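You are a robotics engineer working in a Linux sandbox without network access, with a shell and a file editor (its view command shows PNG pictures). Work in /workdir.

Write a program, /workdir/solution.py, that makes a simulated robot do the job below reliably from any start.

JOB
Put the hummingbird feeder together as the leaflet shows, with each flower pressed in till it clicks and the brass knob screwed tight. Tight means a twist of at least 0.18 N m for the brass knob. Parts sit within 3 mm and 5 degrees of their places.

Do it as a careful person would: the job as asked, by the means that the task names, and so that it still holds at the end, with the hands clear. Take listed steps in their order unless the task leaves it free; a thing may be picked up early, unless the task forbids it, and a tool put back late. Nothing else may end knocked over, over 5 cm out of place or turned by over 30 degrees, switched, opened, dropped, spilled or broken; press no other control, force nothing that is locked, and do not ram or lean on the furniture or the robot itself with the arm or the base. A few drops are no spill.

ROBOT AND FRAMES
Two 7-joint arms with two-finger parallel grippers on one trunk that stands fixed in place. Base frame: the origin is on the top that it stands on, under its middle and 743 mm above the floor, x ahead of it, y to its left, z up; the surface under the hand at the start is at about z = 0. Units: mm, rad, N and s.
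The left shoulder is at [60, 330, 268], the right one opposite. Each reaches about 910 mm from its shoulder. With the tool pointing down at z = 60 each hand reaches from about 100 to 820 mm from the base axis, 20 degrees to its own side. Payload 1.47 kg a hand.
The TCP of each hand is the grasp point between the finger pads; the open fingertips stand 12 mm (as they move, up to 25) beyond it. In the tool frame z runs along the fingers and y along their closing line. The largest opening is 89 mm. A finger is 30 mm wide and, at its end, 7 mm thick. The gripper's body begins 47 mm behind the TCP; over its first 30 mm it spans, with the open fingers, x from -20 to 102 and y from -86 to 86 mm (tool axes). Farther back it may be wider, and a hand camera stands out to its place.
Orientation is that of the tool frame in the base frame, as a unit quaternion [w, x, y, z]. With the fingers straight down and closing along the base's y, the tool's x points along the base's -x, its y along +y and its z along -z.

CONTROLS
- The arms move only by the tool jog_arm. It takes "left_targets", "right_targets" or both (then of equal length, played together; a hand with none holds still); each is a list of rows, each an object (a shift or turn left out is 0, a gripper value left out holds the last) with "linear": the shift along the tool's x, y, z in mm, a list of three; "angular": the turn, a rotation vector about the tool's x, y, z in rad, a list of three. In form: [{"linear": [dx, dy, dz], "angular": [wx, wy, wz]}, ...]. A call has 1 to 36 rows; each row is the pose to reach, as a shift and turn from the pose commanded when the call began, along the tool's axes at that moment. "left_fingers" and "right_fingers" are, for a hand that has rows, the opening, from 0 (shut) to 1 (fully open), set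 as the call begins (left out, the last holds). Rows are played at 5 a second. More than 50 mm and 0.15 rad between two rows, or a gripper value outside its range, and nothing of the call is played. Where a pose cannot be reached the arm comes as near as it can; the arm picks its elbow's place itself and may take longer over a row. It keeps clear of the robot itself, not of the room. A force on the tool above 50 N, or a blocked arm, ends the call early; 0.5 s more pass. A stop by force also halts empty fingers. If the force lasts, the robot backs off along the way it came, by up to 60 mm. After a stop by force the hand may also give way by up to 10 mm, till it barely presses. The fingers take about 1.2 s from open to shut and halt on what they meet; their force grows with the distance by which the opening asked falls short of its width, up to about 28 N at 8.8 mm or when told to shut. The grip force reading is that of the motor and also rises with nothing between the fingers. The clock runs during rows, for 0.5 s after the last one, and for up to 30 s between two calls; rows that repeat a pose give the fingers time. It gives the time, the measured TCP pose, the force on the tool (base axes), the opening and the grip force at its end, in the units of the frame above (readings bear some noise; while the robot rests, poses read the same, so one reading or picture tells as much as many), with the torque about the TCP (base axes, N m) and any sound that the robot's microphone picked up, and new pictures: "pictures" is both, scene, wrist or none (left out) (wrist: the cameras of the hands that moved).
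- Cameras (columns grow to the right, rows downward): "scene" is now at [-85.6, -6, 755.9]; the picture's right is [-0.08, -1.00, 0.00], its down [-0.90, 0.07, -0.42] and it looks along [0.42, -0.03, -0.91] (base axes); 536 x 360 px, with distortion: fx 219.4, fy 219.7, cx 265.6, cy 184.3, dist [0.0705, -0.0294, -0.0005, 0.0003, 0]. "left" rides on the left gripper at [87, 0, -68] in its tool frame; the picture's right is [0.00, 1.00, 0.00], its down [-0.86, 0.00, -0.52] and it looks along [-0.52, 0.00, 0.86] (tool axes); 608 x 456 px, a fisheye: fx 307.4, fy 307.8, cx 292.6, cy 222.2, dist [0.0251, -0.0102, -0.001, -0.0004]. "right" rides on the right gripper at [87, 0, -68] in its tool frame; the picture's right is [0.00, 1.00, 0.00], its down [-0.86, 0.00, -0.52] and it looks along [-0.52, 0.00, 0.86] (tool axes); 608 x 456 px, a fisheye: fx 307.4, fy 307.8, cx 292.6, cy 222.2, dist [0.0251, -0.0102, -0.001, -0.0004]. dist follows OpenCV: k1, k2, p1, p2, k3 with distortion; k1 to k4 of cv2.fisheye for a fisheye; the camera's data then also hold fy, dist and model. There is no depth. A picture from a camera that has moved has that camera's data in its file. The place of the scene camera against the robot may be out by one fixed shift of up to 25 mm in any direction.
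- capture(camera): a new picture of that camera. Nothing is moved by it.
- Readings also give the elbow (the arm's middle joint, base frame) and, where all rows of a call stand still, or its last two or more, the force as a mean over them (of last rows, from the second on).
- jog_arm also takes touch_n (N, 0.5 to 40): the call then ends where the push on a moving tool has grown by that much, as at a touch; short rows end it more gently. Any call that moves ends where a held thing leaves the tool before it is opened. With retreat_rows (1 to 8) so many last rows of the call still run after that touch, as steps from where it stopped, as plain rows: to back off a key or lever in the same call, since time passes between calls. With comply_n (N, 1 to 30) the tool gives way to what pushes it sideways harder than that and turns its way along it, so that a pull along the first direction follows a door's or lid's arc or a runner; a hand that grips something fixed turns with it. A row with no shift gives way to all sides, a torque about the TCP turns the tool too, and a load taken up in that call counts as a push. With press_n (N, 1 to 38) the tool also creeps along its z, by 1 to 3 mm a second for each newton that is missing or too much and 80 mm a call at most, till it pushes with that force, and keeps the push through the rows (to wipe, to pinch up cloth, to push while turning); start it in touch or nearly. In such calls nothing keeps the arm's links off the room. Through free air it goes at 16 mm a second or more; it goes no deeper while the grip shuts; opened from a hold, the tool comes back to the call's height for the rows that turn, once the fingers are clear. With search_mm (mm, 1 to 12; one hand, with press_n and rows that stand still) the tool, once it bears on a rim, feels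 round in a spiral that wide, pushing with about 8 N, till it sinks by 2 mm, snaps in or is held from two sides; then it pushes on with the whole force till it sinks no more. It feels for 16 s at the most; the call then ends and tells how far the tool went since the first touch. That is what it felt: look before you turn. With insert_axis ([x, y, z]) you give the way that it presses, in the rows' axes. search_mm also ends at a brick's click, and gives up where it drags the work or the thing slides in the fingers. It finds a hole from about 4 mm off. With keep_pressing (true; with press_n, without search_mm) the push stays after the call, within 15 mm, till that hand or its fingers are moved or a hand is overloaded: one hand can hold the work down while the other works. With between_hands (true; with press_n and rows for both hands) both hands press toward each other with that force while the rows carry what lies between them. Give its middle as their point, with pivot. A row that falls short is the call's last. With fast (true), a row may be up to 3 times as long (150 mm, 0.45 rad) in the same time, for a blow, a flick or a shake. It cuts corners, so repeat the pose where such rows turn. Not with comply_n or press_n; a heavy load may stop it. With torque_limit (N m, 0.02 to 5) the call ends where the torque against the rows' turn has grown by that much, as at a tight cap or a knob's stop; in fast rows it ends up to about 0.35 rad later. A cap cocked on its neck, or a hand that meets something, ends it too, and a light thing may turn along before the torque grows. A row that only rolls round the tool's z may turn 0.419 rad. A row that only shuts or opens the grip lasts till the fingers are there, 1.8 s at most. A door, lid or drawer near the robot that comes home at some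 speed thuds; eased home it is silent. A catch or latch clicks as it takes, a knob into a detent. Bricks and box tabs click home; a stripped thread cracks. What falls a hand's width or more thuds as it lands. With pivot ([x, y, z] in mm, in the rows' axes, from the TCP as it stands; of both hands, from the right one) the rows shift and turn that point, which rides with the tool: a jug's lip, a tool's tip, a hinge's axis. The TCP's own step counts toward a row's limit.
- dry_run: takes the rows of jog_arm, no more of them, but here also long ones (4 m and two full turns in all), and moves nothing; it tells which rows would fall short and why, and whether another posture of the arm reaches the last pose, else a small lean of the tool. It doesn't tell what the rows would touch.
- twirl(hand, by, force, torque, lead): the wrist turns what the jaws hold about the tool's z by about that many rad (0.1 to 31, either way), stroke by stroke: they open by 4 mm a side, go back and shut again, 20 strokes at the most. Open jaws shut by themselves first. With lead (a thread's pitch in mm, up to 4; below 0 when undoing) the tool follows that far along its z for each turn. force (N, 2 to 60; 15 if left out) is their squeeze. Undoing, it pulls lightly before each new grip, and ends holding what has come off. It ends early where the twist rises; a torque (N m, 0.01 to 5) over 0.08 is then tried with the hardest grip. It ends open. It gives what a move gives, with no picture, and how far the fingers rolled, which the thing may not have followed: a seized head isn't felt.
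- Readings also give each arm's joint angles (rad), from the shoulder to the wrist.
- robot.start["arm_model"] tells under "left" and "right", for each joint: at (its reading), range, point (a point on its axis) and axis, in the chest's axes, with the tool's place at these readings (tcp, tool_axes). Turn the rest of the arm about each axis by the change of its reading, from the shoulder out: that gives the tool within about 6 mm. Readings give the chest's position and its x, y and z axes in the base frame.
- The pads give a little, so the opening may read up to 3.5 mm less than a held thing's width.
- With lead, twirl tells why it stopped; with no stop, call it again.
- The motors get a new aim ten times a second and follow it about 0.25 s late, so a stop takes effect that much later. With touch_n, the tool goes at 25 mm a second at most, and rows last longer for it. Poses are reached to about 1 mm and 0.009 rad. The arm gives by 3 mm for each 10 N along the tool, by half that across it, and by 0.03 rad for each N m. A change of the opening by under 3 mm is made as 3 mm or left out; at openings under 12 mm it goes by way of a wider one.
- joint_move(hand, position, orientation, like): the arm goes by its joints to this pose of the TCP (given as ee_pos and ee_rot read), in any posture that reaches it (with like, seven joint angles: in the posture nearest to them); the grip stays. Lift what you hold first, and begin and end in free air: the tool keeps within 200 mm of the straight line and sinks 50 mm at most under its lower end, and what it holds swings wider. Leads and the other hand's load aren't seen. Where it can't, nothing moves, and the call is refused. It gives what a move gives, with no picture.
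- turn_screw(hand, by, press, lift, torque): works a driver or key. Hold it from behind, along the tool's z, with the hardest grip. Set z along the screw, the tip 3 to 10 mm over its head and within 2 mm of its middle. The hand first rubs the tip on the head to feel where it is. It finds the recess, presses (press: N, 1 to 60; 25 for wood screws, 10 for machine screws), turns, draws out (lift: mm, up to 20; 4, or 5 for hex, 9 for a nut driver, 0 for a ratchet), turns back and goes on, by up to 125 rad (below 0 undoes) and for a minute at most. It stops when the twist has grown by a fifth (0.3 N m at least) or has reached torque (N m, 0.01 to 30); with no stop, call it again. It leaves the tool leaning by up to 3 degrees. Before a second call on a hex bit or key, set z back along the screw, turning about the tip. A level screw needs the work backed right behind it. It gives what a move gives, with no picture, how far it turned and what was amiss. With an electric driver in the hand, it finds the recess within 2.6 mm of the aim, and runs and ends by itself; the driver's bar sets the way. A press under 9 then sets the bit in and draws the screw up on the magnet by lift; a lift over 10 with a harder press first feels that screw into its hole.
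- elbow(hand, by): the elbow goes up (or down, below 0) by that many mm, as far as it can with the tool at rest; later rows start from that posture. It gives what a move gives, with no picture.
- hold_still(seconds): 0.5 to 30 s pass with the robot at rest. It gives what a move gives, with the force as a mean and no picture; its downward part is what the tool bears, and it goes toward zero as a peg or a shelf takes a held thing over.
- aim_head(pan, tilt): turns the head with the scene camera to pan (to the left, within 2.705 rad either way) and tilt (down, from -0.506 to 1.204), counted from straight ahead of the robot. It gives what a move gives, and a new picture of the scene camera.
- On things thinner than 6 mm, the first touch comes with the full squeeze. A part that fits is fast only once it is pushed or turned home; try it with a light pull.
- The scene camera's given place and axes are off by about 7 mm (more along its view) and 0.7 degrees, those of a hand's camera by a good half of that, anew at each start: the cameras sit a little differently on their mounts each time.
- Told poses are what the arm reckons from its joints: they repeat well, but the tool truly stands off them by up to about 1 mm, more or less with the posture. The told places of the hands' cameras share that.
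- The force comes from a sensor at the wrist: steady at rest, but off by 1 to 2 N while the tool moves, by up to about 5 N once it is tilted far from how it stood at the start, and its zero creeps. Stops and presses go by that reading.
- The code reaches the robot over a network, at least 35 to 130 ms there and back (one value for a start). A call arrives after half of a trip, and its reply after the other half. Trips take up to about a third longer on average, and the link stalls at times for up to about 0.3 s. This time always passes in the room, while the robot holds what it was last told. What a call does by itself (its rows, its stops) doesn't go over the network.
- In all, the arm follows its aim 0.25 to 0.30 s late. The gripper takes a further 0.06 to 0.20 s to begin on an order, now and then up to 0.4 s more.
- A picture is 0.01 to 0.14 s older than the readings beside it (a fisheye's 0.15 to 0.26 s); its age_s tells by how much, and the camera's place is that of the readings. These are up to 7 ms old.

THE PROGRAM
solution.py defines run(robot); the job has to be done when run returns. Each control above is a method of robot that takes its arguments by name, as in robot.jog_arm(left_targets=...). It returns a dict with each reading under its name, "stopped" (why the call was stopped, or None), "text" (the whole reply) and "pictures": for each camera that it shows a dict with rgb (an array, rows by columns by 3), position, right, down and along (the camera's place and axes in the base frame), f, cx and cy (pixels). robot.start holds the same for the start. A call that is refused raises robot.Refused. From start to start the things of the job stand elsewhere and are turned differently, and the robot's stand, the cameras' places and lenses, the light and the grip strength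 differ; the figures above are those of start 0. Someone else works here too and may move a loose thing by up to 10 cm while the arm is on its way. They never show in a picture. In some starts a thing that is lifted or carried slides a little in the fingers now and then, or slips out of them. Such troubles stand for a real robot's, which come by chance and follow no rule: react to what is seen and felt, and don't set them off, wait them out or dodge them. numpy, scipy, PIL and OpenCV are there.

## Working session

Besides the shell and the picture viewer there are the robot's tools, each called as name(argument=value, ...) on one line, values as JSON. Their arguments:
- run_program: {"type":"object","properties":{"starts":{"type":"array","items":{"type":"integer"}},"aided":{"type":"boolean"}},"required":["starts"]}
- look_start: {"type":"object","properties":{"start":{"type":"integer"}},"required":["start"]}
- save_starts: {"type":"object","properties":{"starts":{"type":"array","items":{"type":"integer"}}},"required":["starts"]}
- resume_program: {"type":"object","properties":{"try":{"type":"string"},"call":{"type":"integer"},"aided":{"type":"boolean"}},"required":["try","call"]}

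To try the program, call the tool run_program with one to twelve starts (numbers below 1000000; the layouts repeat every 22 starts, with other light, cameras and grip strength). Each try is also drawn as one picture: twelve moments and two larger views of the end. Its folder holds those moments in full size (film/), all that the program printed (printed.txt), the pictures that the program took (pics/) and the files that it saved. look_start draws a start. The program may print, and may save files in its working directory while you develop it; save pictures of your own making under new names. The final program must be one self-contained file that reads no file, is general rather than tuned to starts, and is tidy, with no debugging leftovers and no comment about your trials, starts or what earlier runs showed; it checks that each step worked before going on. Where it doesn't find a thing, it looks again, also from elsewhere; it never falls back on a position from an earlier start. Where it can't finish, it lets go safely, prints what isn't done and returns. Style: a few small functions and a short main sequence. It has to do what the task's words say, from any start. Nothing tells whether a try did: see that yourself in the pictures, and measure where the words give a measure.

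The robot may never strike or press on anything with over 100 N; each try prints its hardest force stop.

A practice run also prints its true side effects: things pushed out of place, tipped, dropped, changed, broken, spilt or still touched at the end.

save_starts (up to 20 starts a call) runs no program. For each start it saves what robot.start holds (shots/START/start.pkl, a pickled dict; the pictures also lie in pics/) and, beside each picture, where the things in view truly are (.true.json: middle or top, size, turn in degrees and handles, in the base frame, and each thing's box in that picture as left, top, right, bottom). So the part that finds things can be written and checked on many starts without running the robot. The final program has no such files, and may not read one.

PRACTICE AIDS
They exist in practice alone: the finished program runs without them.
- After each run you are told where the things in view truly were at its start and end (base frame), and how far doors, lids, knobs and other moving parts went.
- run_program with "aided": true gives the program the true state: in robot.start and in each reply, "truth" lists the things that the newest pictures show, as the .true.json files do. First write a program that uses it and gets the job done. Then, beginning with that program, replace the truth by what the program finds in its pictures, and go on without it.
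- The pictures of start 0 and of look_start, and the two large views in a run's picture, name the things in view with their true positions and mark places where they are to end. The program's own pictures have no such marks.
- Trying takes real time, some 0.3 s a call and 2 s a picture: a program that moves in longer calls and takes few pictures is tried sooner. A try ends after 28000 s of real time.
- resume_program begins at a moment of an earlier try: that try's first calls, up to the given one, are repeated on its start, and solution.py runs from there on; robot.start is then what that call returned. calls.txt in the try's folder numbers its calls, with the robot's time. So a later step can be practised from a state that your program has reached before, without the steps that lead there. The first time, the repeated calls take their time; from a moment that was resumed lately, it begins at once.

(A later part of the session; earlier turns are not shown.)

```bash
cd /workdir && cat src/b2_fit.py src/b3_find.py
```

```text
# ---------------------------------------------------------------- fitting shapes to pictures

SCATTER = np.vstack([np.zeros(6), 2 * qmc.Halton(6, scramble=False).random(240)[1:] - 1])
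ROUNDS = ((1, 2.5), (0.45, 1.5), (0.2, 0.8), (0.08, 0.3))
FINGER_EDGES = ([(-13, 44.4, 11.3), (13, 44.4, 11.3)], [(-14.5, 44.4, 10), (-14.5, 44.4, -22)],
                [(14.3, 46.5, 11.7), (14.3, 51.5, 11.7)], [(14.3, 52, 10), (14.3, 53.3, -25)])


def pieces_of(points):
    return np.stack([points[:-1], points[1:]], 1)


def find_mount(views):
    """Where the camera truly sits on the hand, from the outline of the open fingers."""
    half = np.vstack([pieces_of(np.linspace(*ends, 12)) for ends in FINGER_EDGES])
    fingers, view = np.vstack([half, half * (1, -1, 1)]), views[0]
    edges, shift = np.mean([v.edges for v in views], 0), np.zeros(3)
    for reach, sigma in ((12, 6), (6, 3), (3, 2), (1.5, 1), (0.7, 0.5), (0.3, 0.3)):
        tries = shift + reach * SCATTER[:, :3]
        total, weight = view.match(blur(edges, sigma), view.from_tool(fingers - tries[:, None, None]))
        shift = tries[np.argmax(total / weight)]
    return view.mount + shift


def outline(kind, eye):
    """The rims and contours that show from `eye`, as short lines in the shape's own axes."""
    here, beside = kind.mesh, np.roll(kind.mesh, -1, 1)
    normal = unit(np.cross(beside[1:] - here[:-1], here[1:] - beside[:-1]))
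    facing = ((eye - (here[1:] + beside[:-1]) / 2) * normal).sum(-1) > 0
    rim = (facing[1:] != facing[:-1]) | facing[1:] & ((normal[1:] * normal[:-1]).sum(-1) < 0.4)
    contours = np.stack([here[:-1], here[1:]], 2)[facing != np.roll(facing, 1, 1)]
    circle = level(np.linspace(0, 2 * PI, 41))
    pieces = np.vstack([np.stack([here[1:-1], beside[1:-1]], 2)[rim],
                        *(pieces_of(np.linspace(a, b, 2 + int(length(b - a) / 2))) for a, b in contours),
                        *(pieces_of(raised(r * circle, z - kind.grip)) for z, r in kind.rings)])
    middle = pieces.mean(1, keepdims=True)
    sight = middle + unit(eye - middle) * np.geomspace(2, 120, 24)[:, None]
    return pieces[~kind.contains(sight).any(1)]


def likeness(kind, poses, views, fields):
    """How well the views show that shape at each of these poses, which lie close together."""
    axes, sums = thing_axes(poses), 0
    for view, field in zip(views, fields):
        pieces = outline(kind, (view.eye - poses[0, :3]) @ axes[0])
        placed = poses[:, None, :3] + pieces.reshape(-1, 3) @ axes.transpose(0, 2, 1)
        total, weight = view.match(field, placed.reshape(len(poses), -1, 2, 3))
        if kind is FLOWER and unit(view.eye - poses[0, :3]) @ axes[0, :, 2] > 0.2:
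            red_eye = view.sample(view.tint, poses[None, :, :3] + 3.2 * axes[..., 2])[0, :, 0]
            total += weight * np.clip(red_eye - 0.36, -0.12, 0.08)
        sums = sums + np.array([total, weight])
    return sums[0] / (sums[1] + 15)


def fit(guesses, views, reach):
    """The best fit within `reach` (for each number of a pose) of the guesses, and its likeness."""
    for share, sigma in ROUNDS:
        fields = [blur(view.edges * view.free[..., None], sigma) for view in views]
        results = []
        for guess in guesses:
            tries = guess.pose + share * np.array(reach) * SCATTER[:, (0, 1, 4, 3, 5, 2)]
            scores = likeness(guess.kind, tries, views, fields)
            results.append((Thing(guess.kind, tries[scores.argmax()]), scores.max()))
        results.sort(key=lambda result: -result[1])
        guesses = [thing for thing, _ in results[:2 + len(results) // 4]]
    return results[0]


def ways_to_lie(kind, place, floor=0.0):
    """Guesses for a thing that rests about there."""
    spins = turns(round(kind.period / 0.6), kind.period) if kind.period else [0]
    return [Thing(kind, np.array([*place[:2], floor + kind.rest_height(tilt), heading, tilt, spin]))
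            for tilt in np.radians(kind.rests)
            for heading in turns(12 if 0 < tilt < PI else 1) for spin in spins]


# ---------------------------------------------------------------- finding things on the table

CELL = 4
GRID = np.mgrid[-40:960:CELL, -860:861:CELL, 0:1].reshape(3, 250, -1).transpose(1, 2, 0)
# The red pictures on the leaflet: middle (to the right, up the sheet), half width, half height.
LEAFLET_REDS = ((150, 69, 37, 37), (50, 98, 37, 21), (-52, 33, 50, 25), (-152, 77, 31, 16),
                (148, 222, 33, 17), (-52, 202, 21, 18))


def blend(views, points, measure):
    """What the views together show at these points; the near ones count most."""
    sums = 0
    for view in views:
        seen = view.sample(np.dstack([measure(view) * view.free, view.free]), points)
        sums = sums + seen * (400 / length(points - view.eye))[..., None] ** 4
    return sums[..., 0] / (sums[..., 1] + 0.03)


def disc_mean(image, inner, outer):
    reach = int(outer / CELL)
    radius = CELL * np.hypot(*np.mgrid[-reach:reach + 1, -reach:reach + 1])
    disc = np.float32((radius >= inner) & (radius <= outer))
    return cv2.filter2D(image, -1, disc / disc.sum())


def patches(views, colour, radius, height, ground="table"):
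    """Places of round patches of one colour on another, the clearest first."""
    points = GRID + height * UP
    own = blend(views, points, lambda view: view.colour(colour))
    around = disc_mean(blend(views, points, lambda view: view.colour(ground)), radius, radius + 45)
    clear = disc_mean(own, 0, radius) - disc_mean(own, 1.3 * radius, 1.3 * radius + 12)
    clear *= np.clip(3 * around - 0.3, 0, 1)
    peaks = (clear > 0.12) & (clear == ndimage.maximum_filter(clear, int(3 * radius / CELL)))
    return points[peaks][np.argsort(-clear[peaks])]


def best_views(views, place):
    ring = (place + 25 * level(turns(8)))[None]
    return sorted(views, key=lambda v: length(v.eye - place) * (3 - 2 * v.sample(v.free, ring).mean()))[:3]


def find_leaflet(views):
    right, up = np.mgrid[-200:201:12, 10:250:12].reshape(2, -1)
    red = np.any([np.hypot((right - a) / w, (up - b) / h) < 1 for a, b, w, h in LEAFLET_REDS], 0)
    sheet = np.column_stack([-0.454 * up, right, 0.891 * up])
    tries = [Leaflet(disc * (1, 1, 0) + 31 * level(facing) - 150 * level(facing + PI / 2), facing)
             for disc in patches(views, "red", 37, 61)[:8] for facing in turns(48)]
    for reach in (25, 10, 4, 0) if tries else ():
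        points = np.array([leaflet.foot + sheet @ leaflet.axes.T for leaflet in tries])
        seen = blend(views, points, lambda view: np.clip(3 * view.tint[..., 0] - 0.2, 0, 1))
        scores = seen[:, red].mean(1) - 2 * seen[:, ~red].mean(1)
        best = tries[scores.argmax()]
        tries = [Leaflet(best.foot + (x, y, 0), best.facing + turn / 200)
                 for x, y, turn in reach * SCATTER[:, :3]]
    return best if tries and scores.max() > 0.3 else None


def brassy(place, views):
    """Whether the yellow there is the knob's, which is redder than a flower's."""
    disc = place + np.array([4, 7, 10])[:, None, None] * level(turns(12))
    red, yellow = (blend(views, disc, lambda view: view.tint[..., i]) for i in (0, 1))
    clearest = yellow >= np.median(yellow)
    return np.median(red[clearest]) > 0.205 * max(np.median(yellow[clearest]), 0.6)


def recognise(kind, place, views, floor=0.0, reach=8):
    """The thing of that kind that rests about there, and its likeness."""
    return fit(ways_to_lie(kind, place, floor), views, (reach, reach, 0, 0.25, 0, 0.3))


def find(views, colour, count, known):
    """Up to `count` things of one colour that stand on the table, other than the known ones,
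    each with its likeness."""
    kind, found = next(kind for kind in KINDS if kind.colour == colour), []
    radius, top = kind.bulk[0]
    for place in patches(views, colour, min(radius, 80), min(top, 30) * 0.75):
        if len(found) < count and all(apart(place, thing.pose) > 0.6 * thing.kind.bulk[0][0] + 14
                                      for thing in known + [t for t, _ in found]):
            near = best_views(views, place)
            if colour == "yellow":
                kind = KNOB if brassy(place, near) else FLOWER
            thing, score = recognise(kind, place, near, reach=6 + radius / 10)
            if score > 0.17:
                found.append((thing, score))
    return found


def read_ports(cover, views):
    """The cover's turn, and for each port whether it shows a flower and whether it shows at all."""
    ports = cover.pose[:3] * (1, 1, 0) + PORT_RADIUS * level(cover.pose[5] - PI / 6 + turns(720))
    petals = raised(ports[:, None] + 9 * level(turns(12)), FLOWER_TOP)
    seen = blend(views, petals, lambda view: view.free).mean(1)
    filled = blend(views, petals, lambda view: view.colour("yellow")).mean(1) > 0.3 * seen
    circle = pieces_of(level(np.linspace(0, 2 * PI, 25)))
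    eye, hole = raised(4.3 * circle, FLOWER_TOP), raised(4.8 * circle, COVER_PLATE)
    pieces = ports[:, None, None] + np.where(filled[:, None, None, None], eye, hole)
    clear = sum(view.match(blur(view.edges * view.free[..., None], 1), pieces)[0] for view in views)
    best = np.argmax(clear.reshape(6, -1).sum(0))
    return cover.pose[5] - PI / 6 + turns(720)[best], filled[best::120], seen[best::120] > 0.5
```

```bash
cd /workdir && cat src/c_arm.py src/d_bench.py
```

```text
# ---------------------------------------------------------------- the arms

WRIST_REACH = (112, 634)
CAMERA = np.array([87, 0, -68])
MAST = [box((0, 0, 90), (72, 28, 20)), post((0, 0), 48, 0, 80), post((-10, 0), 38, 0, 800)]


def hand_balls(opening):
    """Balls (x, y, z, radius) in tool axes that fill the fingers, the hand and its camera."""
    y, tip = opening / 2, fingertip(opening)
    half = [(x, y + r, tip - back, r) for x in (-11.5, -4, 4, 11.5)
            for back, r in ((3.5, 3.5), (13, 4), (23, 4.5), (34, 5))]
    half += [(0, y + 8, tip - 28, 8), (0, y + 12, tip - 48, 14), (0, y + 27, -62, 16),
             (0, 28, -70, 24), (0, 20, -115, 38)]
    middle = [(0, 0, -70, 24), (90, 0, -72, 24), (60, 0, -105, 14), (-42, 0, -105, 22),
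              (0, 0, -165, 45), (0, 0, -215, 45), (0, 0, -255, 48)]
    return np.vstack([half, np.array(half) * (1, -1, 1, 1), middle])


def steps_between(poses, step, turn):
    """How many rows a stretch takes, given evenly spaced poses along it."""
    change = np.diff(poses, axis=0) * (len(poses) - 1)
    return int(np.ceil(max(length(change[:, :3]).max() / step, length(change[:, 3:]).max() / turn)))


def line(start, goal, step):
    goal = np.array(goal, float)
    goal[3] = start[3] + wrap(goal[3] - start[3])
    return list(np.linspace(start, goal, max(steps_between([start, goal], step, 0.13), 1) + 1)[1:])


class Arm:
    """One arm with its hand. Polar poses are (radius, bearing, z, yaw from the bearing, lean)."""

    def __init__(self, robot, name, side):
        self.robot, self.name, self.side = robot, name, side
        self.shoulder = np.array([60.0, 330 * side, 268])
        self.reading = robot.start
        self.mount = None
        self.grip = None
        self.clicked = False
        self.elbow_room = 500

    @property
    def pose(self):
        turn = Rotation.from_quat(np.roll(self.reading[self.name + "_ee_rot"], -1))
        yaw, pitch, _ = turn.as_euler("ZYX")
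        return np.array([*self.reading[self.name + "_ee_pos"], yaw, -pitch])

    @property
    def opening(self):
        return self.reading[self.name + "_width"]

    @property
    def solids(self):
        pose = self.pose
        hand = np.array([(0, 0, -30), (60, 0, -80), (0, 0, -110), (0, 0, -180), (0, 0, -240)])
        centres = np.vstack([pose[:3] + hand @ tool_axes(pose).T, self.forearm(pose[None])[1][0]])
        return [balls(centres, 75), post(self.shoulder, 70, 0, 330), post(self.shoulder, 125, 200, 620)]

    def to_polar(self, pose):
        x, y = np.moveaxis(pose[..., :2] - self.shoulder[:2], -1, 0)
        bearing = np.arctan2(y, x)
        return np.stack([np.hypot(x, y), bearing, pose[..., 2], wrap(pose[..., 3] - bearing),
                         pose[..., 4]], -1)

    def from_polar(self, polar):
        pose = np.array(polar, float)
        pose[..., 3] += pose[..., 1]
        pose[..., :2] = (self.shoulder + pose[..., :1] * level(pose[..., 1]))[..., :2]
        return pose

    def wound_polar(self):
        """The present polar pose, with the yaw counted the way the wrist is really wound."""
        polar, wrist = self.to_polar(self.pose), self.side * self.reading[self.name + "_joint angles"][6]
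        polar[3] = wrist + wrap(polar[3] - wrist)
        return polar

    def forearm(self, poses):
        """How far each pose is within reach, and points along the forearm."""
        along = tool_axes(poses)[..., 2]
        flange = poses[:, :3] - 247 * along
        inward = (self.shoulder - flange) * (1, 1, 0)
        wrist = flange + 76 * unit(inward - along * (inward * along).sum(-1, keepdims=True))
        span, way = length(wrist - self.shoulder)[:, None], unit(wrist - self.shoulder)
        ahead = np.clip((span ** 2 + 298 ** 2 - 351 ** 2) / (2 * span), -298, 298)
        across = unit(np.cross(np.cross(inward, UP), way))
        elbow = self.shoulder + ahead * way - np.sqrt(298 ** 2 - ahead ** 2) * across
        spare = np.minimum(span - WRIST_REACH[0], WRIST_REACH[1] - span)[:, 0]
        return spare, np.linspace(wrist, elbow, 6, axis=1)

    def gaps(self, poses, shape, solids):
        """The room left at each pose: in reach, beside the elbow, over the table, to each solid."""
        spare, forearm = self.forearm(poses)
        hand = poses[:, None, :3] + shape[:, :3] @ tool_axes(poses).transpose(0, 2, 1)
        points, radii = np.hstack([hand, forearm[:, :4]]), np.append(shape[:, 3], 4 * [58])
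        elbow = self.side * forearm[:, -1, 1] + 60 + 80 * np.cos(self.to_polar(poses)[:, 1])
        gaps = [np.where(spare < 0, spare, 8 + spare / 2),
                np.maximum(20 + (self.elbow_room - elbow) / 5, 1),
                (points[..., 2] - radii)[:, radii > 20].min(1),
                (post(self.shoulder, 66, 0, 330)(hand) - shape[:, 3]).min(1)]
        for solid in solids:
            if solid(poses[:, :3]).min() < 150 or solid(points[:, -10:]).min() < 100:
                gaps.append((solid(points) - radii).min(1))
        return np.array(gaps)

    def route(self, goal, shape, solids):
        """Rows that go up, swing round the shoulder and come down, clear of the solids."""
        start, goal, options = self.wound_polar(), self.to_polar(goal), []
        for height, pull in product((90, 160, 230, 300, 360), (0, 0.12, 0.45, 1)):
            vias = [np.array([p[0] + pull * (400 - p[0]), p[1], max(p[2], height), *p[3:]])
                    for p in (start, goal)]
            rows = [self.from_polar(start)]
            for a, b in zip([start, *vias], [*vias, goal]):
                count = steps_between(self.from_polar(np.linspace(a, b, 9)), 32 if self.grip else 45, 0.135)
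                rows.extend(self.from_polar(np.linspace(a, b, count + 1)[1:]))
            rows = np.array([*rows, rows[-1]])
            fine = np.linspace(rows[:-1], rows[1:], 2, endpoint=False, axis=1).reshape(-1, 5)
            gaps = self.gaps(fine, shape, solids)
            wanted = np.min([gaps[:, end, None] + 0.15 * length(fine[:, :3] - fine[end, :3]) - 2
                             for end in (0, -1)], 0)
            lack = np.maximum(np.minimum(wanted, 25) - gaps, 0)
            options.append((len(rows) + (lack * np.where(gaps < 5, 5, 1)).max(1).sum(), list(rows[1:])))
            if not lack.any():
                break
        return min(options, key=lambda option: option[0])[1]

    def rows(self, poses):
        back = Rotation.from_quat(np.roll(self.reading[self.name + "_ee_rot"], -1)).inv()
        return {self.name + "_targets": [
            {"linear": back.apply(pose[:3] - self.reading[self.name + "_ee_pos"]).tolist(),
             "angular": (back * Rotation.from_matrix(tool_axes(pose))).as_rotvec().tolist()}
            for pose in poses]}

    def reaches(self, *poses):
        """Whether the robot says that it can go through these poses, coming from above."""
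        first = self.to_polar(poses[0])
        above = np.array([380, first[1], 280, first[3], 0])
        way = np.vstack([np.linspace(self.wound_polar(), above, 9)[1:], np.linspace(above, first, 4)[1:]])
        reply = self.robot.dry_run(**self.rows([*self.from_polar(way), *poses[1:]]))
        return "fall short" not in reply["text"]

    def play(self, poses, opening=None, **options):
        """Go through the poses. Only a move with options may stop early; tells whether it did."""
        fingers = {} if opening is None else {self.name + "_fingers": min(opening / OPEN, 1)}
        for first in range(0, len(poses), 36):
            self.reading = self.robot.jog_arm(**self.rows(poses[first:first + 36]), **fingers, **options)
            self.clicked |= bool(re.search("heard.*(snap|click)", self.reading["text"]))
            if self.grip and self.opening < self.grip.kind.width - 5:
                kind, self.grip = self.grip.kind, None
                raise Trouble(f"the {kind.name} slipped out of the fingers")
            if self.reading["stopped"]:
                if not options and "held thing left" not in self.reading["stopped"]:
                    raise Trouble(self.reading["stopped"])
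                return True
        return False

    def move(self, goal, opening=None):
        self.play(line(self.pose, goal, 35) + [goal], opening)

    def feel(self, goal, step, force=3):
        """Go straight toward the goal, `step` a row; tells whether something was touched."""
        return self.play(line(self.pose, goal, step), touch_n=force)

    def press(self, force, **options):
        """Push straight down; with a search, tells whether a hole was found."""
        if abs(self.pose[4]) > 0.05:
            options["insert_axis"] = (-UP @ tool_axes(self.pose)).tolist()
        return self.play([self.pose] * (2 if "search_mm" in options else 6), press_n=force, **options)

    def raise_elbow(self):
        """Bring the elbow back to the top if it has strayed to the side."""
        stray = self.forearm(self.pose[None])[1][0, -1] - self.reading[self.name + "_elbow"]
        if length(stray) > 80 and stray[2] > 5:
            self.reading = self.robot.elbow(hand=self.name, by=float(stray[2]))

    def fingers(self, opening):
        self.play([self.pose], opening)

    def look(self):
        picture = self.robot.capture(camera=self.name)["pictures"][self.name]
        return View(picture, self.pose, self.opening, np.zeros(3) if self.mount is None else self.mount)


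# ---------------------------------------------------------------- what is known of the table

STEPS = (MOAT, BASIN, COVER, *6 * [FLOWER], KNOB)
# Polar poses of the left arm from which the table is looked over; the right arm's are mirrored.
LOOKOUTS = ((560, -0.45, 310, 0, 0.6), (410, -1.1, 305, 0.3, 0), (420, -0.6, 305, 0.3, 0.1),
            (380, 0.15, 305, 0, 0.5), (230, 0.35, 305, 0.9, 0.45), (330, 0.8, 305, 0, 0.5))
TRAVEL_HEIGHT = 305
SURE = 0.28             # likeness from which a thing counts as seen


class Bench:
    def __init__(self, robot):
        self.arms = [Arm(robot, "left", 1), Arm(robot, "right", -1)]
        self.leaflet = None
        self.loose = []
        self.feeder = []
        self.clicks = 0
        self.tight = False
        self.span = (0, 0)
        self.surveys = 0
        self.stale = True

    @property
    def to_do(self):
        return () if self.tight else STEPS[max(len(self.feeder) - 1, 0):]

    @property
    def top(self):
        """The uppermost part on the rod."""
        return self.feeder[:4][-1]

    def other(self, arm):
        return self.arms[arm is self.arms[0]]

    def walls(self, points):
        """Beyond the shoulders and the outermost things, a wall may stand."""
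        right, left = min(self.span[0], -395), max(self.span[1], 395)
        return 130 + np.minimum(points[..., 1] - right, left - points[..., 1])

    def solids(self, but=()):
        things = [thing for thing in self.loose + self.feeder if thing not in but]
        leaflet = [self.leaflet.solid] if self.leaflet else []
        return [*MAST, self.walls, *leaflet, *(solid for thing in things for solid in thing.solids)]

    def travel(self, arm, goal, opening=None):
        shape = arm.grip.shape if arm.grip else hand_balls(opening or arm.opening)
        berth = [post(foot.pose, 130, 100, ROD_TOP - 15) for foot in self.feeder[:1] if arm.grip]
        rows = arm.route(goal, shape, self.solids() + self.other(arm).solids + berth) + [goal]
        for stretch in np.array_split(rows, 1 + len(rows) // 14):
            arm.play(stretch, opening)
            arm.raise_elbow()
        if length(arm.pose[:3] - goal[:3]) > 8:
            raise Trouble(f"the {arm.name} hand did not get where it was sent")

    def park(self, arm, places):
        """Take the arm to its own side, well away from these places."""
        def crowding(poses):
            return np.maximum(430 - np.min([apart(poses, place) for place in places], 0), 0)

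        polars = product((380, 300, 220), arm.side * np.arange(0.15, 1.6, 0.2), [TRAVEL_HEIGHT], [0], [0.3])
        poses = arm.from_polar(list(polars))
        poses = poses[arm.gaps(poses, hand_balls(arm.opening), [self.walls]).min(0) > 0]
        best = poses[np.argmin(crowding(poses) + 0.2 * length(poses[:, :3] - arm.pose[:3]))]
        if length(best[:3] - arm.pose[:3]) > 10:
            self.travel(arm, best)

    def look_round(self, arm):
        """Pictures of the arm's half of the table; from other poses each time."""
        self.park(self.other(arm), [(200, 0)])
        change = (0, 0.12, 0, -0.5, -0.1) * np.sin(2 * self.surveys * np.ones(5))
        poses = arm.from_polar((LOOKOUTS + change) * (1, arm.side, 1, arm.side, 1))
        views = []
        for pose in poses[arm.gaps(poses, hand_balls(OPEN), [self.walls]).min(0) > 0]:
            self.travel(arm, pose, OPEN)
            views.append(arm.look())
        if arm.mount is None:
            arm.mount = find_mount(views)
            for view in views:
                view.mount = arm.mount
        return views

    def survey(self):
        """Look the whole table over and find everything anew."""
        for arm in self.arms:
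            if arm.pose[2] < TRAVEL_HEIGHT - 10 and not self.surveys:
                arm.move(raised(arm.pose, TRAVEL_HEIGHT - arm.pose[2]))
        views = [view for arm in self.arms for view in self.look_round(arm)]
        self.surveys += 1
        self.leaflet = find_leaflet(views) or self.leaflet
        if not self.leaflet:
            raise Trouble("the leaflet was not found")
        for view in views:
            view.hide(self.leaflet.corners)
        self.find_feeder(views)
        self.loose = []
        for colour in ("red", "green", "copper", "yellow", "wood"):
            count = sum(kind.colour == colour for kind in (HOLDER, *self.to_do))
            for thing, score in find(views, colour, count, self.feeder + self.loose):
                self.loose.append(thing)
                if score > SURE:
                    self.span = min(self.span[0], thing.pose[1]), max(self.span[1], thing.pose[1])
        for arm in self.arms:
            arm.elbow_room = max(500, 380 + abs(self.span[arm.side > 0]))
        self.stale = len(self.loose) <= len(self.to_do) and self.surveys < 2

    def find_feeder(self, views):
        if len(self.feeder) < 3:
            places = [foot.pose[:3] for foot, _ in find(views, "stone", 1, [])]
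        else:
            places = patches(views, self.top.kind.colour, 75, self.top.kind.seat + 10)[:2]
        for place in [thing.pose[:3].copy() for thing in self.feeder[:1]] + list(places):
            self.feeder = self.feeder or ways_to_lie(FOOT, place)
            if self.check_feeder(best_views(views, place), place):
                return
        raise Trouble("the feeder was not found")

    def check_feeder(self, views, place):
        """Note exactly where the feeder stands and what sits on it; tells whether it is about there."""
        top, score = recognise(self.top.kind, place, views, self.top.kind.seat)
        if len(self.feeder) < 4:
            added, clear = recognise(self.to_do[0], place, views, self.to_do[0].seat)
            if clear > SURE:
                self.feeder.append(added)
                top, score = added, clear
        if score < 0.7 * SURE:
            return False
        for thing in self.feeder[:4]:
            thing.pose[:2] = top.pose[:2]
        if top.kind is COVER:
            before = self.filled
            self.top.pose[5], filled, seen = read_ports(self.top, views)
            self.feeder[4:] = [Thing(FLOWER, np.append(port, (0, 0, 0)))
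                               for port in self.ports[np.where(seen, filled, before)]]
        return True

    @property
    def ports(self):
        """The grip points of flowers that sit in the cover."""
        around = PORT_RADIUS * level(self.top.pose[5] + turns(6))
        return raised(self.top.pose[:3] * (1, 1, 0) + around, FLOWER.seat + FLOWER.grip)

    @property
    def filled(self):
        return np.array([any(apart(port, f.pose) < 25 for f in self.feeder[4:]) for port in self.ports])

    def seats(self, kind):
        """Where the grip point of the next thing of that kind may end."""
        if kind is FLOWER:
            return self.ports[~self.filled]
        return raised(self.top.pose[None, :3] * (1, 1, 0), kind.seat + kind.grip)
```

```bash
cd /workdir && cat src/e_plan.py src/f_task.py
```

```text
# ---------------------------------------------------------------- choosing how to hold a thing

PLAY = 12               # how much wider than a thing the fingers open
LOOK_BACK = 70          # how far short of a grip the hand stops to look
YAWS = np.linspace(-2.5, 2.5, 21)
AWKWARD = 120           # cost from which a thing is rather laid down on the way
NEVER = 1000


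@dataclass(eq=False)
class Grip:
    arm: Arm
    kind: Kind
    pose: np.ndarray        # the tool's pose as it takes the thing
    offset: np.ndarray      # the thing's grip point in tool axes
    righted: float          # the tool's lean at which the thing stands upright
    cost: float = 0

    @property
    def shape(self):
        """Balls in tool axes that fill the hand and what it holds."""
        radius = self.kind.bulk[0][0]
        centres = np.vstack([(radius - 13) * level(turns(16)), 0 * UP]) + (13 - self.kind.grip) * UP
        centres = centres @ tool_axes([0, 0, 0, 0, self.righted]) + self.offset
        return np.vstack([np.column_stack([centres, np.full(17, 15)]), hand_balls(self.kind.width)])


def effort(arm, poses, shape, solids, slant):
    """How tight and awkward each pose is, come to from above or (slant) along the fingers."""
    ways = [backed(poses, by) if slant else raised(poses, by) for by in (0, 25, 50, 75)]
    gaps = arm.gaps(np.vstack(ways), shape, solids).reshape(-1, 4, len(poses)).min(1)
    yaw, lean = abs(arm.to_polar(poses)[:, 3:]).T
    blocked = (gaps.min(0) < 0) | (yaw > 2.75)
    return (np.clip(16 - gaps, 0, 16) ** 2).sum(0) / 8 + yaw ** 2 * (1 + 4 * lean) + NEVER * blocked


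def hold_point(thing, lean, righted):
    """Where in the hand the grip point goes, so that the fingertips' lower corners stay clear."""
    kind, x = thing.kind, np.arange(-8.0, 8.5)
    room = thing.pose[2] - thing.floor - 1.2
    stances = [] if thing.upright else [(lean, room)]
    stances += [(righted, kind.bite + thing.tipped)] if abs(righted) < 1.2 else []
    bites = np.min([(room - 15 * abs(np.sin(a)) - x * np.sin(a)) / np.cos(a) for a, room in stances], 0)
    best = np.argmax(bites - 0.03 * x ** 2)
    return np.array([x[best], 0, fingertip(kind.width) - bites[best]]), bites[best]


def grips(bench, thing, solids):
    """The ways to take the thing, the easiest first."""
    heading, tilt = thing.pose[3:5]
    for arm in bench.arms:
        yaws = arm.to_polar(thing.pose)[1] + YAWS
        if thing.upright:
            ways = [(yaw, lean, lean) for yaw in yaws for lean in (0, 0.25, 0.5, 0.72, -0.25, -0.45)]
        elif tilt > 3:
            ways = [(yaw, lean, lean + PI) for yaw in yaws for lean in (-0.25, 0.01)]
        else:
            ways = [(heading + PI * (side < 0), lean, lean + side * tilt) for side in (1, -1)
                    for lean in (-0.45, -0.25, 0, 0.25, 0.5, 0.75, min(tilt, 1.05))]
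        found = []
        for yaw, lean, righted in ways:
            offset, bite = hold_point(thing, lean, righted)
            found.append(Grip(arm, thing.kind, tool_at(thing.pose[:3], offset, yaw, lean), offset,
                              righted, 8 * abs(lean) + 4 * max(min(thing.kind.bite, 7) - bite, 0)))
        poses = np.array([grip.pose for grip in found])
        for grip, cost in zip(found, effort(arm, poses, hand_balls(thing.kind.width + PLAY), solids, True)):
            grip.cost += cost
            if cost < NEVER:
                yield grip


def fittings(bench, grip, but):
    """(cost, tool pose) for the ways to put a thing that is held like this into the feeder."""
    arm, kind = grip.arm, grip.kind
    if abs(grip.righted) > (0.05 if kind in (MOAT, KNOB) else 0.8):
        return []
    poses = np.array([tool_at(seat, grip.offset, arm.to_polar(np.append(seat, (0, 0)))[1] + yaw, grip.righted)
                      for seat in bench.seats(kind) for yaw in YAWS])
    solids = bench.solids(but + ([] if kind is FLOWER else bench.feeder[:4]))
    costs = effort(arm, raised(poses, 2), hand_balls(kind.width + 10), solids, False)
    costs += 25 * abs(grip.righted) + (abs(apart(poses, arm.shoulder) - 400) / 100) ** 2
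    return [(costs[i], poses[i]) for i in np.argsort(costs)[:6] if costs[i] < NEVER]


def direct_plans(bench, thing, but):
    """(cost, grip, goal) for taking the thing straight to its seat, the best first."""
    plans, known = [], {}
    for grip in sorted(grips(bench, thing, bench.solids(but)), key=lambda grip: grip.cost):
        key = (grip.arm, grip.righted)
        if key not in known:
            known[key] = fittings(bench, grip, but)
        plans += [(grip.cost + cost, grip, goal) for cost, goal in known[key]]
        if len(plans) > 60:
            break
    return sorted(plans, key=lambda plan: plan[0])


def free_spots(bench, thing):
    """Places between the shoulders where the thing could be laid down, the roomiest first."""
    spots = np.mgrid[170:561:15, -290:291:15, 10:11].reshape(3, -1).T.astype(float)
    solids = bench.solids([thing]) + [post(arm.shoulder, 130, 0, 330) for arm in bench.arms]
    room = np.min([solid(spots) for solid in solids], 0) - thing.kind.bulk[0][0]
    room = np.minimum(room, apart(spots, bench.top.pose) - 110)
    merit = np.minimum(room, 70) - 0.05 * apart(spots, (350, bench.top.pose[1] / 3))
    while (room > 15).any():
        spot = spots[np.argmax(np.where(room > 15, merit, -NEVER))]
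        room[apart(spots, spot) < 70] = 0
        yield spot * (1, 1, 0)


def relay_plans(bench, thing, to_beat):
    """(grip, goal, thing as it will lie) for laying it down where, or so that, it is easier to take."""
    kind, solids, tilt = thing.kind, bench.solids([thing]), thing.pose[4]
    holds = sorted(grips(bench, thing, solids), key=lambda grip: grip.cost)
    holds = [grip for arm in bench.arms for grip in [g for g in holds if g.arm is arm][:4]]
    for spot in islice(free_spots(bench, thing), 8):
        plans = []
        for grip in holds:
            lean = 1.08 if tilt > 3 else grip.pose[4]
            point = spot + kind.rest_height(grip.righted - lean) * UP
            yaws = grip.arm.to_polar(np.append(spot, (0, 0)))[1] + YAWS[::2]
            goals = np.array([tool_at(point, grip.offset, yaw, lean) for yaw in yaws])
            costs = grip.cost + effort(grip.arm, goals, hand_balls(kind.width + PLAY), solids, False)
            plans += [(cost, grip, goal) for cost, goal in zip(costs, goals) if cost < NEVER]
        useful = {}
        for _, grip, goal in sorted(plans, key=lambda plan: plan[0]):
            heading = 0 if thing.upright else goal[3] + PI * (grip.righted < goal[4])
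            rest = np.radians(kind.rests[1]) if tilt > 3 else tilt
            laid = Thing(kind, np.array([*spot[:2], kind.rest_height(rest), heading, rest, 0]))
            if heading not in useful:
                useful[heading] = tilt > 3 or any(cost < to_beat for cost, *_ in direct_plans(bench, laid, [thing]))
            if useful[heading]:
                yield grip, goal, laid


def plan_for(bench, thing):
    """The best plan that the arm can follow: a grip, a goal, and how the thing will lie if the goal
    is on the table."""
    checked = {}

    def possible(arm, pose, before):
        key = (arm, *pose)
        if key not in checked:
            checked[key] = len(checked) < 40 and arm.reaches(before, pose)
        return checked[key]

    direct = direct_plans(bench, thing, [thing])
    easy = [(grip, goal, None) for cost, grip, goal in direct if cost < AWKWARD]
    hard = [(grip, goal, None) for cost, grip, goal in direct if cost >= AWKWARD]
    to_beat = min([cost for cost, *_ in direct if cost >= AWKWARD], default=NEVER) - 15
    for grip, goal, laid in chain(easy, relay_plans(bench, thing, to_beat), hard):
        if (grip.arm, *grip.pose) not in checked and len(checked) < 40:
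            bench.park(bench.other(grip.arm), np.linspace(thing.pose[:3], goal[:3], 4))
        if (possible(grip.arm, grip.pose, backed(grip.pose, LOOK_BACK))
                and possible(grip.arm, goal, raised(goal, 60))):
            return grip, goal, laid
    raise Trouble(f"no way to take the {thing.kind.name} was found")


# ---------------------------------------------------------------- taking and laying down

SAG = 7                 # how far a load may have slid down in the fingers
PALM = 46.2             # from the TCP back to the gripper's body


def look_closely(thing, views):
    """The loose thing as these close views show it."""
    kind = thing.kind
    if kind.colour == "yellow":
        kind = KNOB if brassy(thing.pose[:3], views) else FLOWER
    seen, score = recognise(kind, thing.pose, views, thing.floor)
    if score < SURE:
        raise Trouble(f"the {thing.kind.name} is not where it was")
    return seen


def side_view(bench, arm, thing):
    """A close view across a tipped thing, which shows the way that it points."""
    poses = np.array([backed([*thing.pose[:3], thing.pose[3] + turn, lean], LOOK_BACK + 25)
                      for turn in (-2, -1.3, 1.3, 2) for lean in (-0.3, 0, 0.5)])
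    costs = effort(arm, poses, hand_balls(OPEN), bench.solids(), True)
    bench.travel(arm, poses[np.argmin(costs)], OPEN)
    return arm.look()


def approach(bench, kind):
    """Bring a hand to just short of a thing of that kind; returns the thing and the plan for it."""
    for _ in range(8):
        choice = [thing for thing in bench.loose if thing.kind is kind and bench.walls(thing.pose) > 50]
        if not choice:
            break
        thing = min(choice, key=lambda t: (not t.upright, apart(t.pose, bench.top.pose)))
        grip, goal, laid = plan_for(bench, thing)
        views = [side_view(bench, grip.arm, thing)] if thing.tipped else []
        bench.travel(grip.arm, backed(grip.pose, LOOK_BACK), kind.width + PLAY)
        seen = bench.loose[bench.loose.index(thing)] = look_closely(thing, views + [grip.arm.look()])
        turn = wrap(seen.pose[3] - thing.pose[3]) * seen.tipped
        if seen.kind is kind and abs(seen.pose[4] - thing.pose[4]) < 0.2 and abs(turn) < 0.3:
            grip.pose = tool_at(seen.pose[:3], grip.offset, grip.pose[3] + turn, grip.pose[4])
            return seen, grip, goal, laid
    raise Trouble(f"no {kind.name} was found")


def take(bench, thing, grip):
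    arm, kind = grip.arm, thing.kind
    arm.move(backed(grip.pose, 50))
    if arm.feel(grip.pose, 4, force=4):
        if length(arm.pose[:3] - grip.pose[:3]) > 3:
            raise Trouble(f"the fingers met something on the way to the {kind.name}")
        arm.move(backed(arm.pose, 1.5))
    arm.fingers(0)
    if abs(arm.opening - kind.width) > 3:
        raise Trouble(f"the fingers missed the {kind.name}")
    grip.pose = arm.pose
    grip.offset = (thing.pose[:3] - arm.pose[:3]) @ tool_axes(arm.pose)
    grip.offset[1] = 0
    arm.grip = grip
    bench.loose.remove(thing)


def let_go(arm, by=LOOK_BACK, slant=False):
    """Open the fingers a little and draw the hand away, upward or (slant) along the fingers."""
    arm.grip = None
    arm.fingers(arm.opening + 10)
    arm.move(backed(arm.pose, by) if slant else raised(arm.pose, by))


def lay_down(bench, arm, goal):
    bench.travel(arm, raised(goal, 40))
    arm.feel(raised(goal, 8), 4)
    arm.feel(raised(goal, -3), 1.5)
    let_go(arm, slant=True)


# ---------------------------------------------------------------- putting the feeder together

def find_seat(bench, arm, goal):
    """Look at the feeder past the load; returns the goal as it has to be."""
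    grip, kind, axes = arm.grip, arm.grip.kind, tool_axes(goal)
    seat, eye = goal[:3] + axes @ grip.offset, axes @ (CAMERA - grip.offset) + kind.grip * UP
    sides = np.array([0.82, -0.82, 1.25, -1.25, 1.7, -1.7])
    past = max(50, kind.bulk[0][0] + 22) * level(goal[3] + sides)
    beside = np.tile(raised(goal, ROD_TOP + 16 - kind.seat), (len(sides), 1))
    beside[:, :2] += (bench.top.pose[:3] - seat - past - (past - eye) * 30 / eye[2])[:, :2]
    costs = effort(arm, beside, grip.shape, bench.solids() + bench.other(arm).solids, False)
    costs += 10 * abs(sides) + np.maximum(130 + kind.bulk[0][0] - apart(beside, arm.shoulder), 0)
    bench.travel(arm, beside[np.argmin(costs)])
    view = arm.look()
    view.hide(view.from_tool(grip.offset) + kind.mesh[:, ::6].reshape(-1, 3))
    if not bench.check_feeder([view], bench.top.pose) or bench.to_do[0] is not kind:
        raise Trouble("the feeder is not as it was")
    return tool_at(min(bench.seats(kind), key=lambda other: apart(other, seat)), grip.offset, *goal[3:])


def lower(arm, height, slack):
    """Bring the tool down to within `slack` of that height, feeling for the hole wherever the
    load catches; tells whether it got there."""
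    for _ in range(4):
        if not arm.feel(raised(arm.pose, height - 6 - arm.pose[2]), 2):
            return False
        if arm.pose[2] < height + slack:
            return True
        if not arm.press(10, search_mm=4):
            return False
        if arm.pose[2] < height + slack + SAG:
            return True
    return False


def insert(bench, arm, goal):
    """Set the load into its seat; returns the seat."""
    kind = arm.grip.kind
    entry = (COVER_PLATE if kind is FLOWER else ROD_TOP) - kind.seat
    for _ in range(2):
        goal = find_seat(bench, arm, goal)
        above = raised(goal, arm.pose[2] - goal[2])
        arm.move(above)
        arm.move(raised(goal, entry + 12))
        if lower(arm, ROD_TOP - PALM if kind is MOAT else goal[2], 10 if kind is KNOB else 4):
            return goal[:3] + tool_axes(goal) @ arm.grip.offset
        if arm.feel(raised(arm.pose, above[2] - arm.pose[2]), 5, force=10):
            let_go(arm)
            break
    raise Trouble(f"the {kind.name} did not go into its seat")


def click_in(arm, seat):
    """Push the flower home with the shut fingertips; tells whether it clicked or was already home."""
    yaw, lean = arm.pose[3:]
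    edge = np.array([15 * np.sign(lean) * (abs(lean) > 0.1), 0, 0])
    home = tool_at(np.append(seat[:2], FLOWER_TOP), fingertip(0) * UP - edge, yaw, lean)
    arm.move(raised(home, 12), 0)
    if not arm.feel(raised(home, -4), 2) or arm.pose[2] > home[2] + 9:
        raise Trouble("the flower does not stand in its port")
    for force in (16, 24, 32):
        if not arm.clicked:
            arm.press(force)
    if not arm.clicked:
        arm.move(raised(home, 20))
        arm.feel(raised(home, -4), 1.5)
    is_home = arm.clicked or arm.pose[2] < home[2] + 2
    arm.move(raised(arm.pose, 30))
    return is_home


def screw_tight(arm):
    """Turn the knob until the wrist feels the torque; tells whether it then sits on the cover."""
    arm.grip, start = None, arm.pose[2]
    for _ in range(5):
        arm.reading = arm.robot.twirl(hand=arm.name, by=25, force=25, torque=0.25, lead=1.25)
        if "rose to the torque asked for" in arm.reading["text"]:
            return True
    return False


def install(bench, arm, goal):
    kind, count, arm.clicked = arm.grip.kind, len(bench.feeder), False
    seat = insert(bench, arm, goal)
    tight = kind is KNOB and screw_tight(arm)
    let_go(arm, 26)
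    if kind is FLOWER:
        bench.clicks += click_in(arm, seat)
    arm.move(raised(arm.pose, ROD_TOP + 65 - arm.pose[2]), OPEN)
    views = [arm.look()]
    bench.check_feeder(views, bench.top.pose)
    if kind is KNOB:
        knob, score = fit(ways_to_lie(KNOB, seat, KNOB.seat)[:1], views, (1, 1, 7, 0, 0, 0))
        bench.tight = tight and score > SURE and knob.floor < KNOB.seat + 3
    if len(bench.feeder) == count and not bench.tight:
        raise Trouble(f"the {kind.name} is not home")


# ---------------------------------------------------------------- the main sequence

def advance(bench):
    """Take the next part and fit it, or lay it down where it is easier to take."""
    thing, grip, goal, laid = approach(bench, bench.to_do[0])
    take(bench, thing, grip)
    if laid:
        lay_down(bench, grip.arm, goal)
        bench.loose.append(laid)
    else:
        install(bench, grip.arm, goal)


def free_hands(bench):
    """Put back what a hand still holds, and draw the hands clear."""
    for arm in bench.arms:
        if arm.grip:
            lay_down(bench, arm, arm.grip.pose)
        elif arm.pose[2] < ROD_TOP + 40:
            let_go(arm)


def run(robot):
    bench = Bench(robot)
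    for _ in range(40):
        try:
            if bench.stale:
                free_hands(bench)
                bench.survey()
            elif bench.to_do:
                advance(bench)
        except (Trouble, robot.Refused) as trouble:
            print(f"Looking again, because {trouble}.")
            bench.stale = True
    free_hands(bench)
    for arm in bench.arms:
        bench.park(arm, [thing.pose for thing in bench.feeder] or [(200, 0)])
    print("Not done: " + ", ".join(kind.name for kind in bench.to_do) if bench.to_do else "Done.")
```

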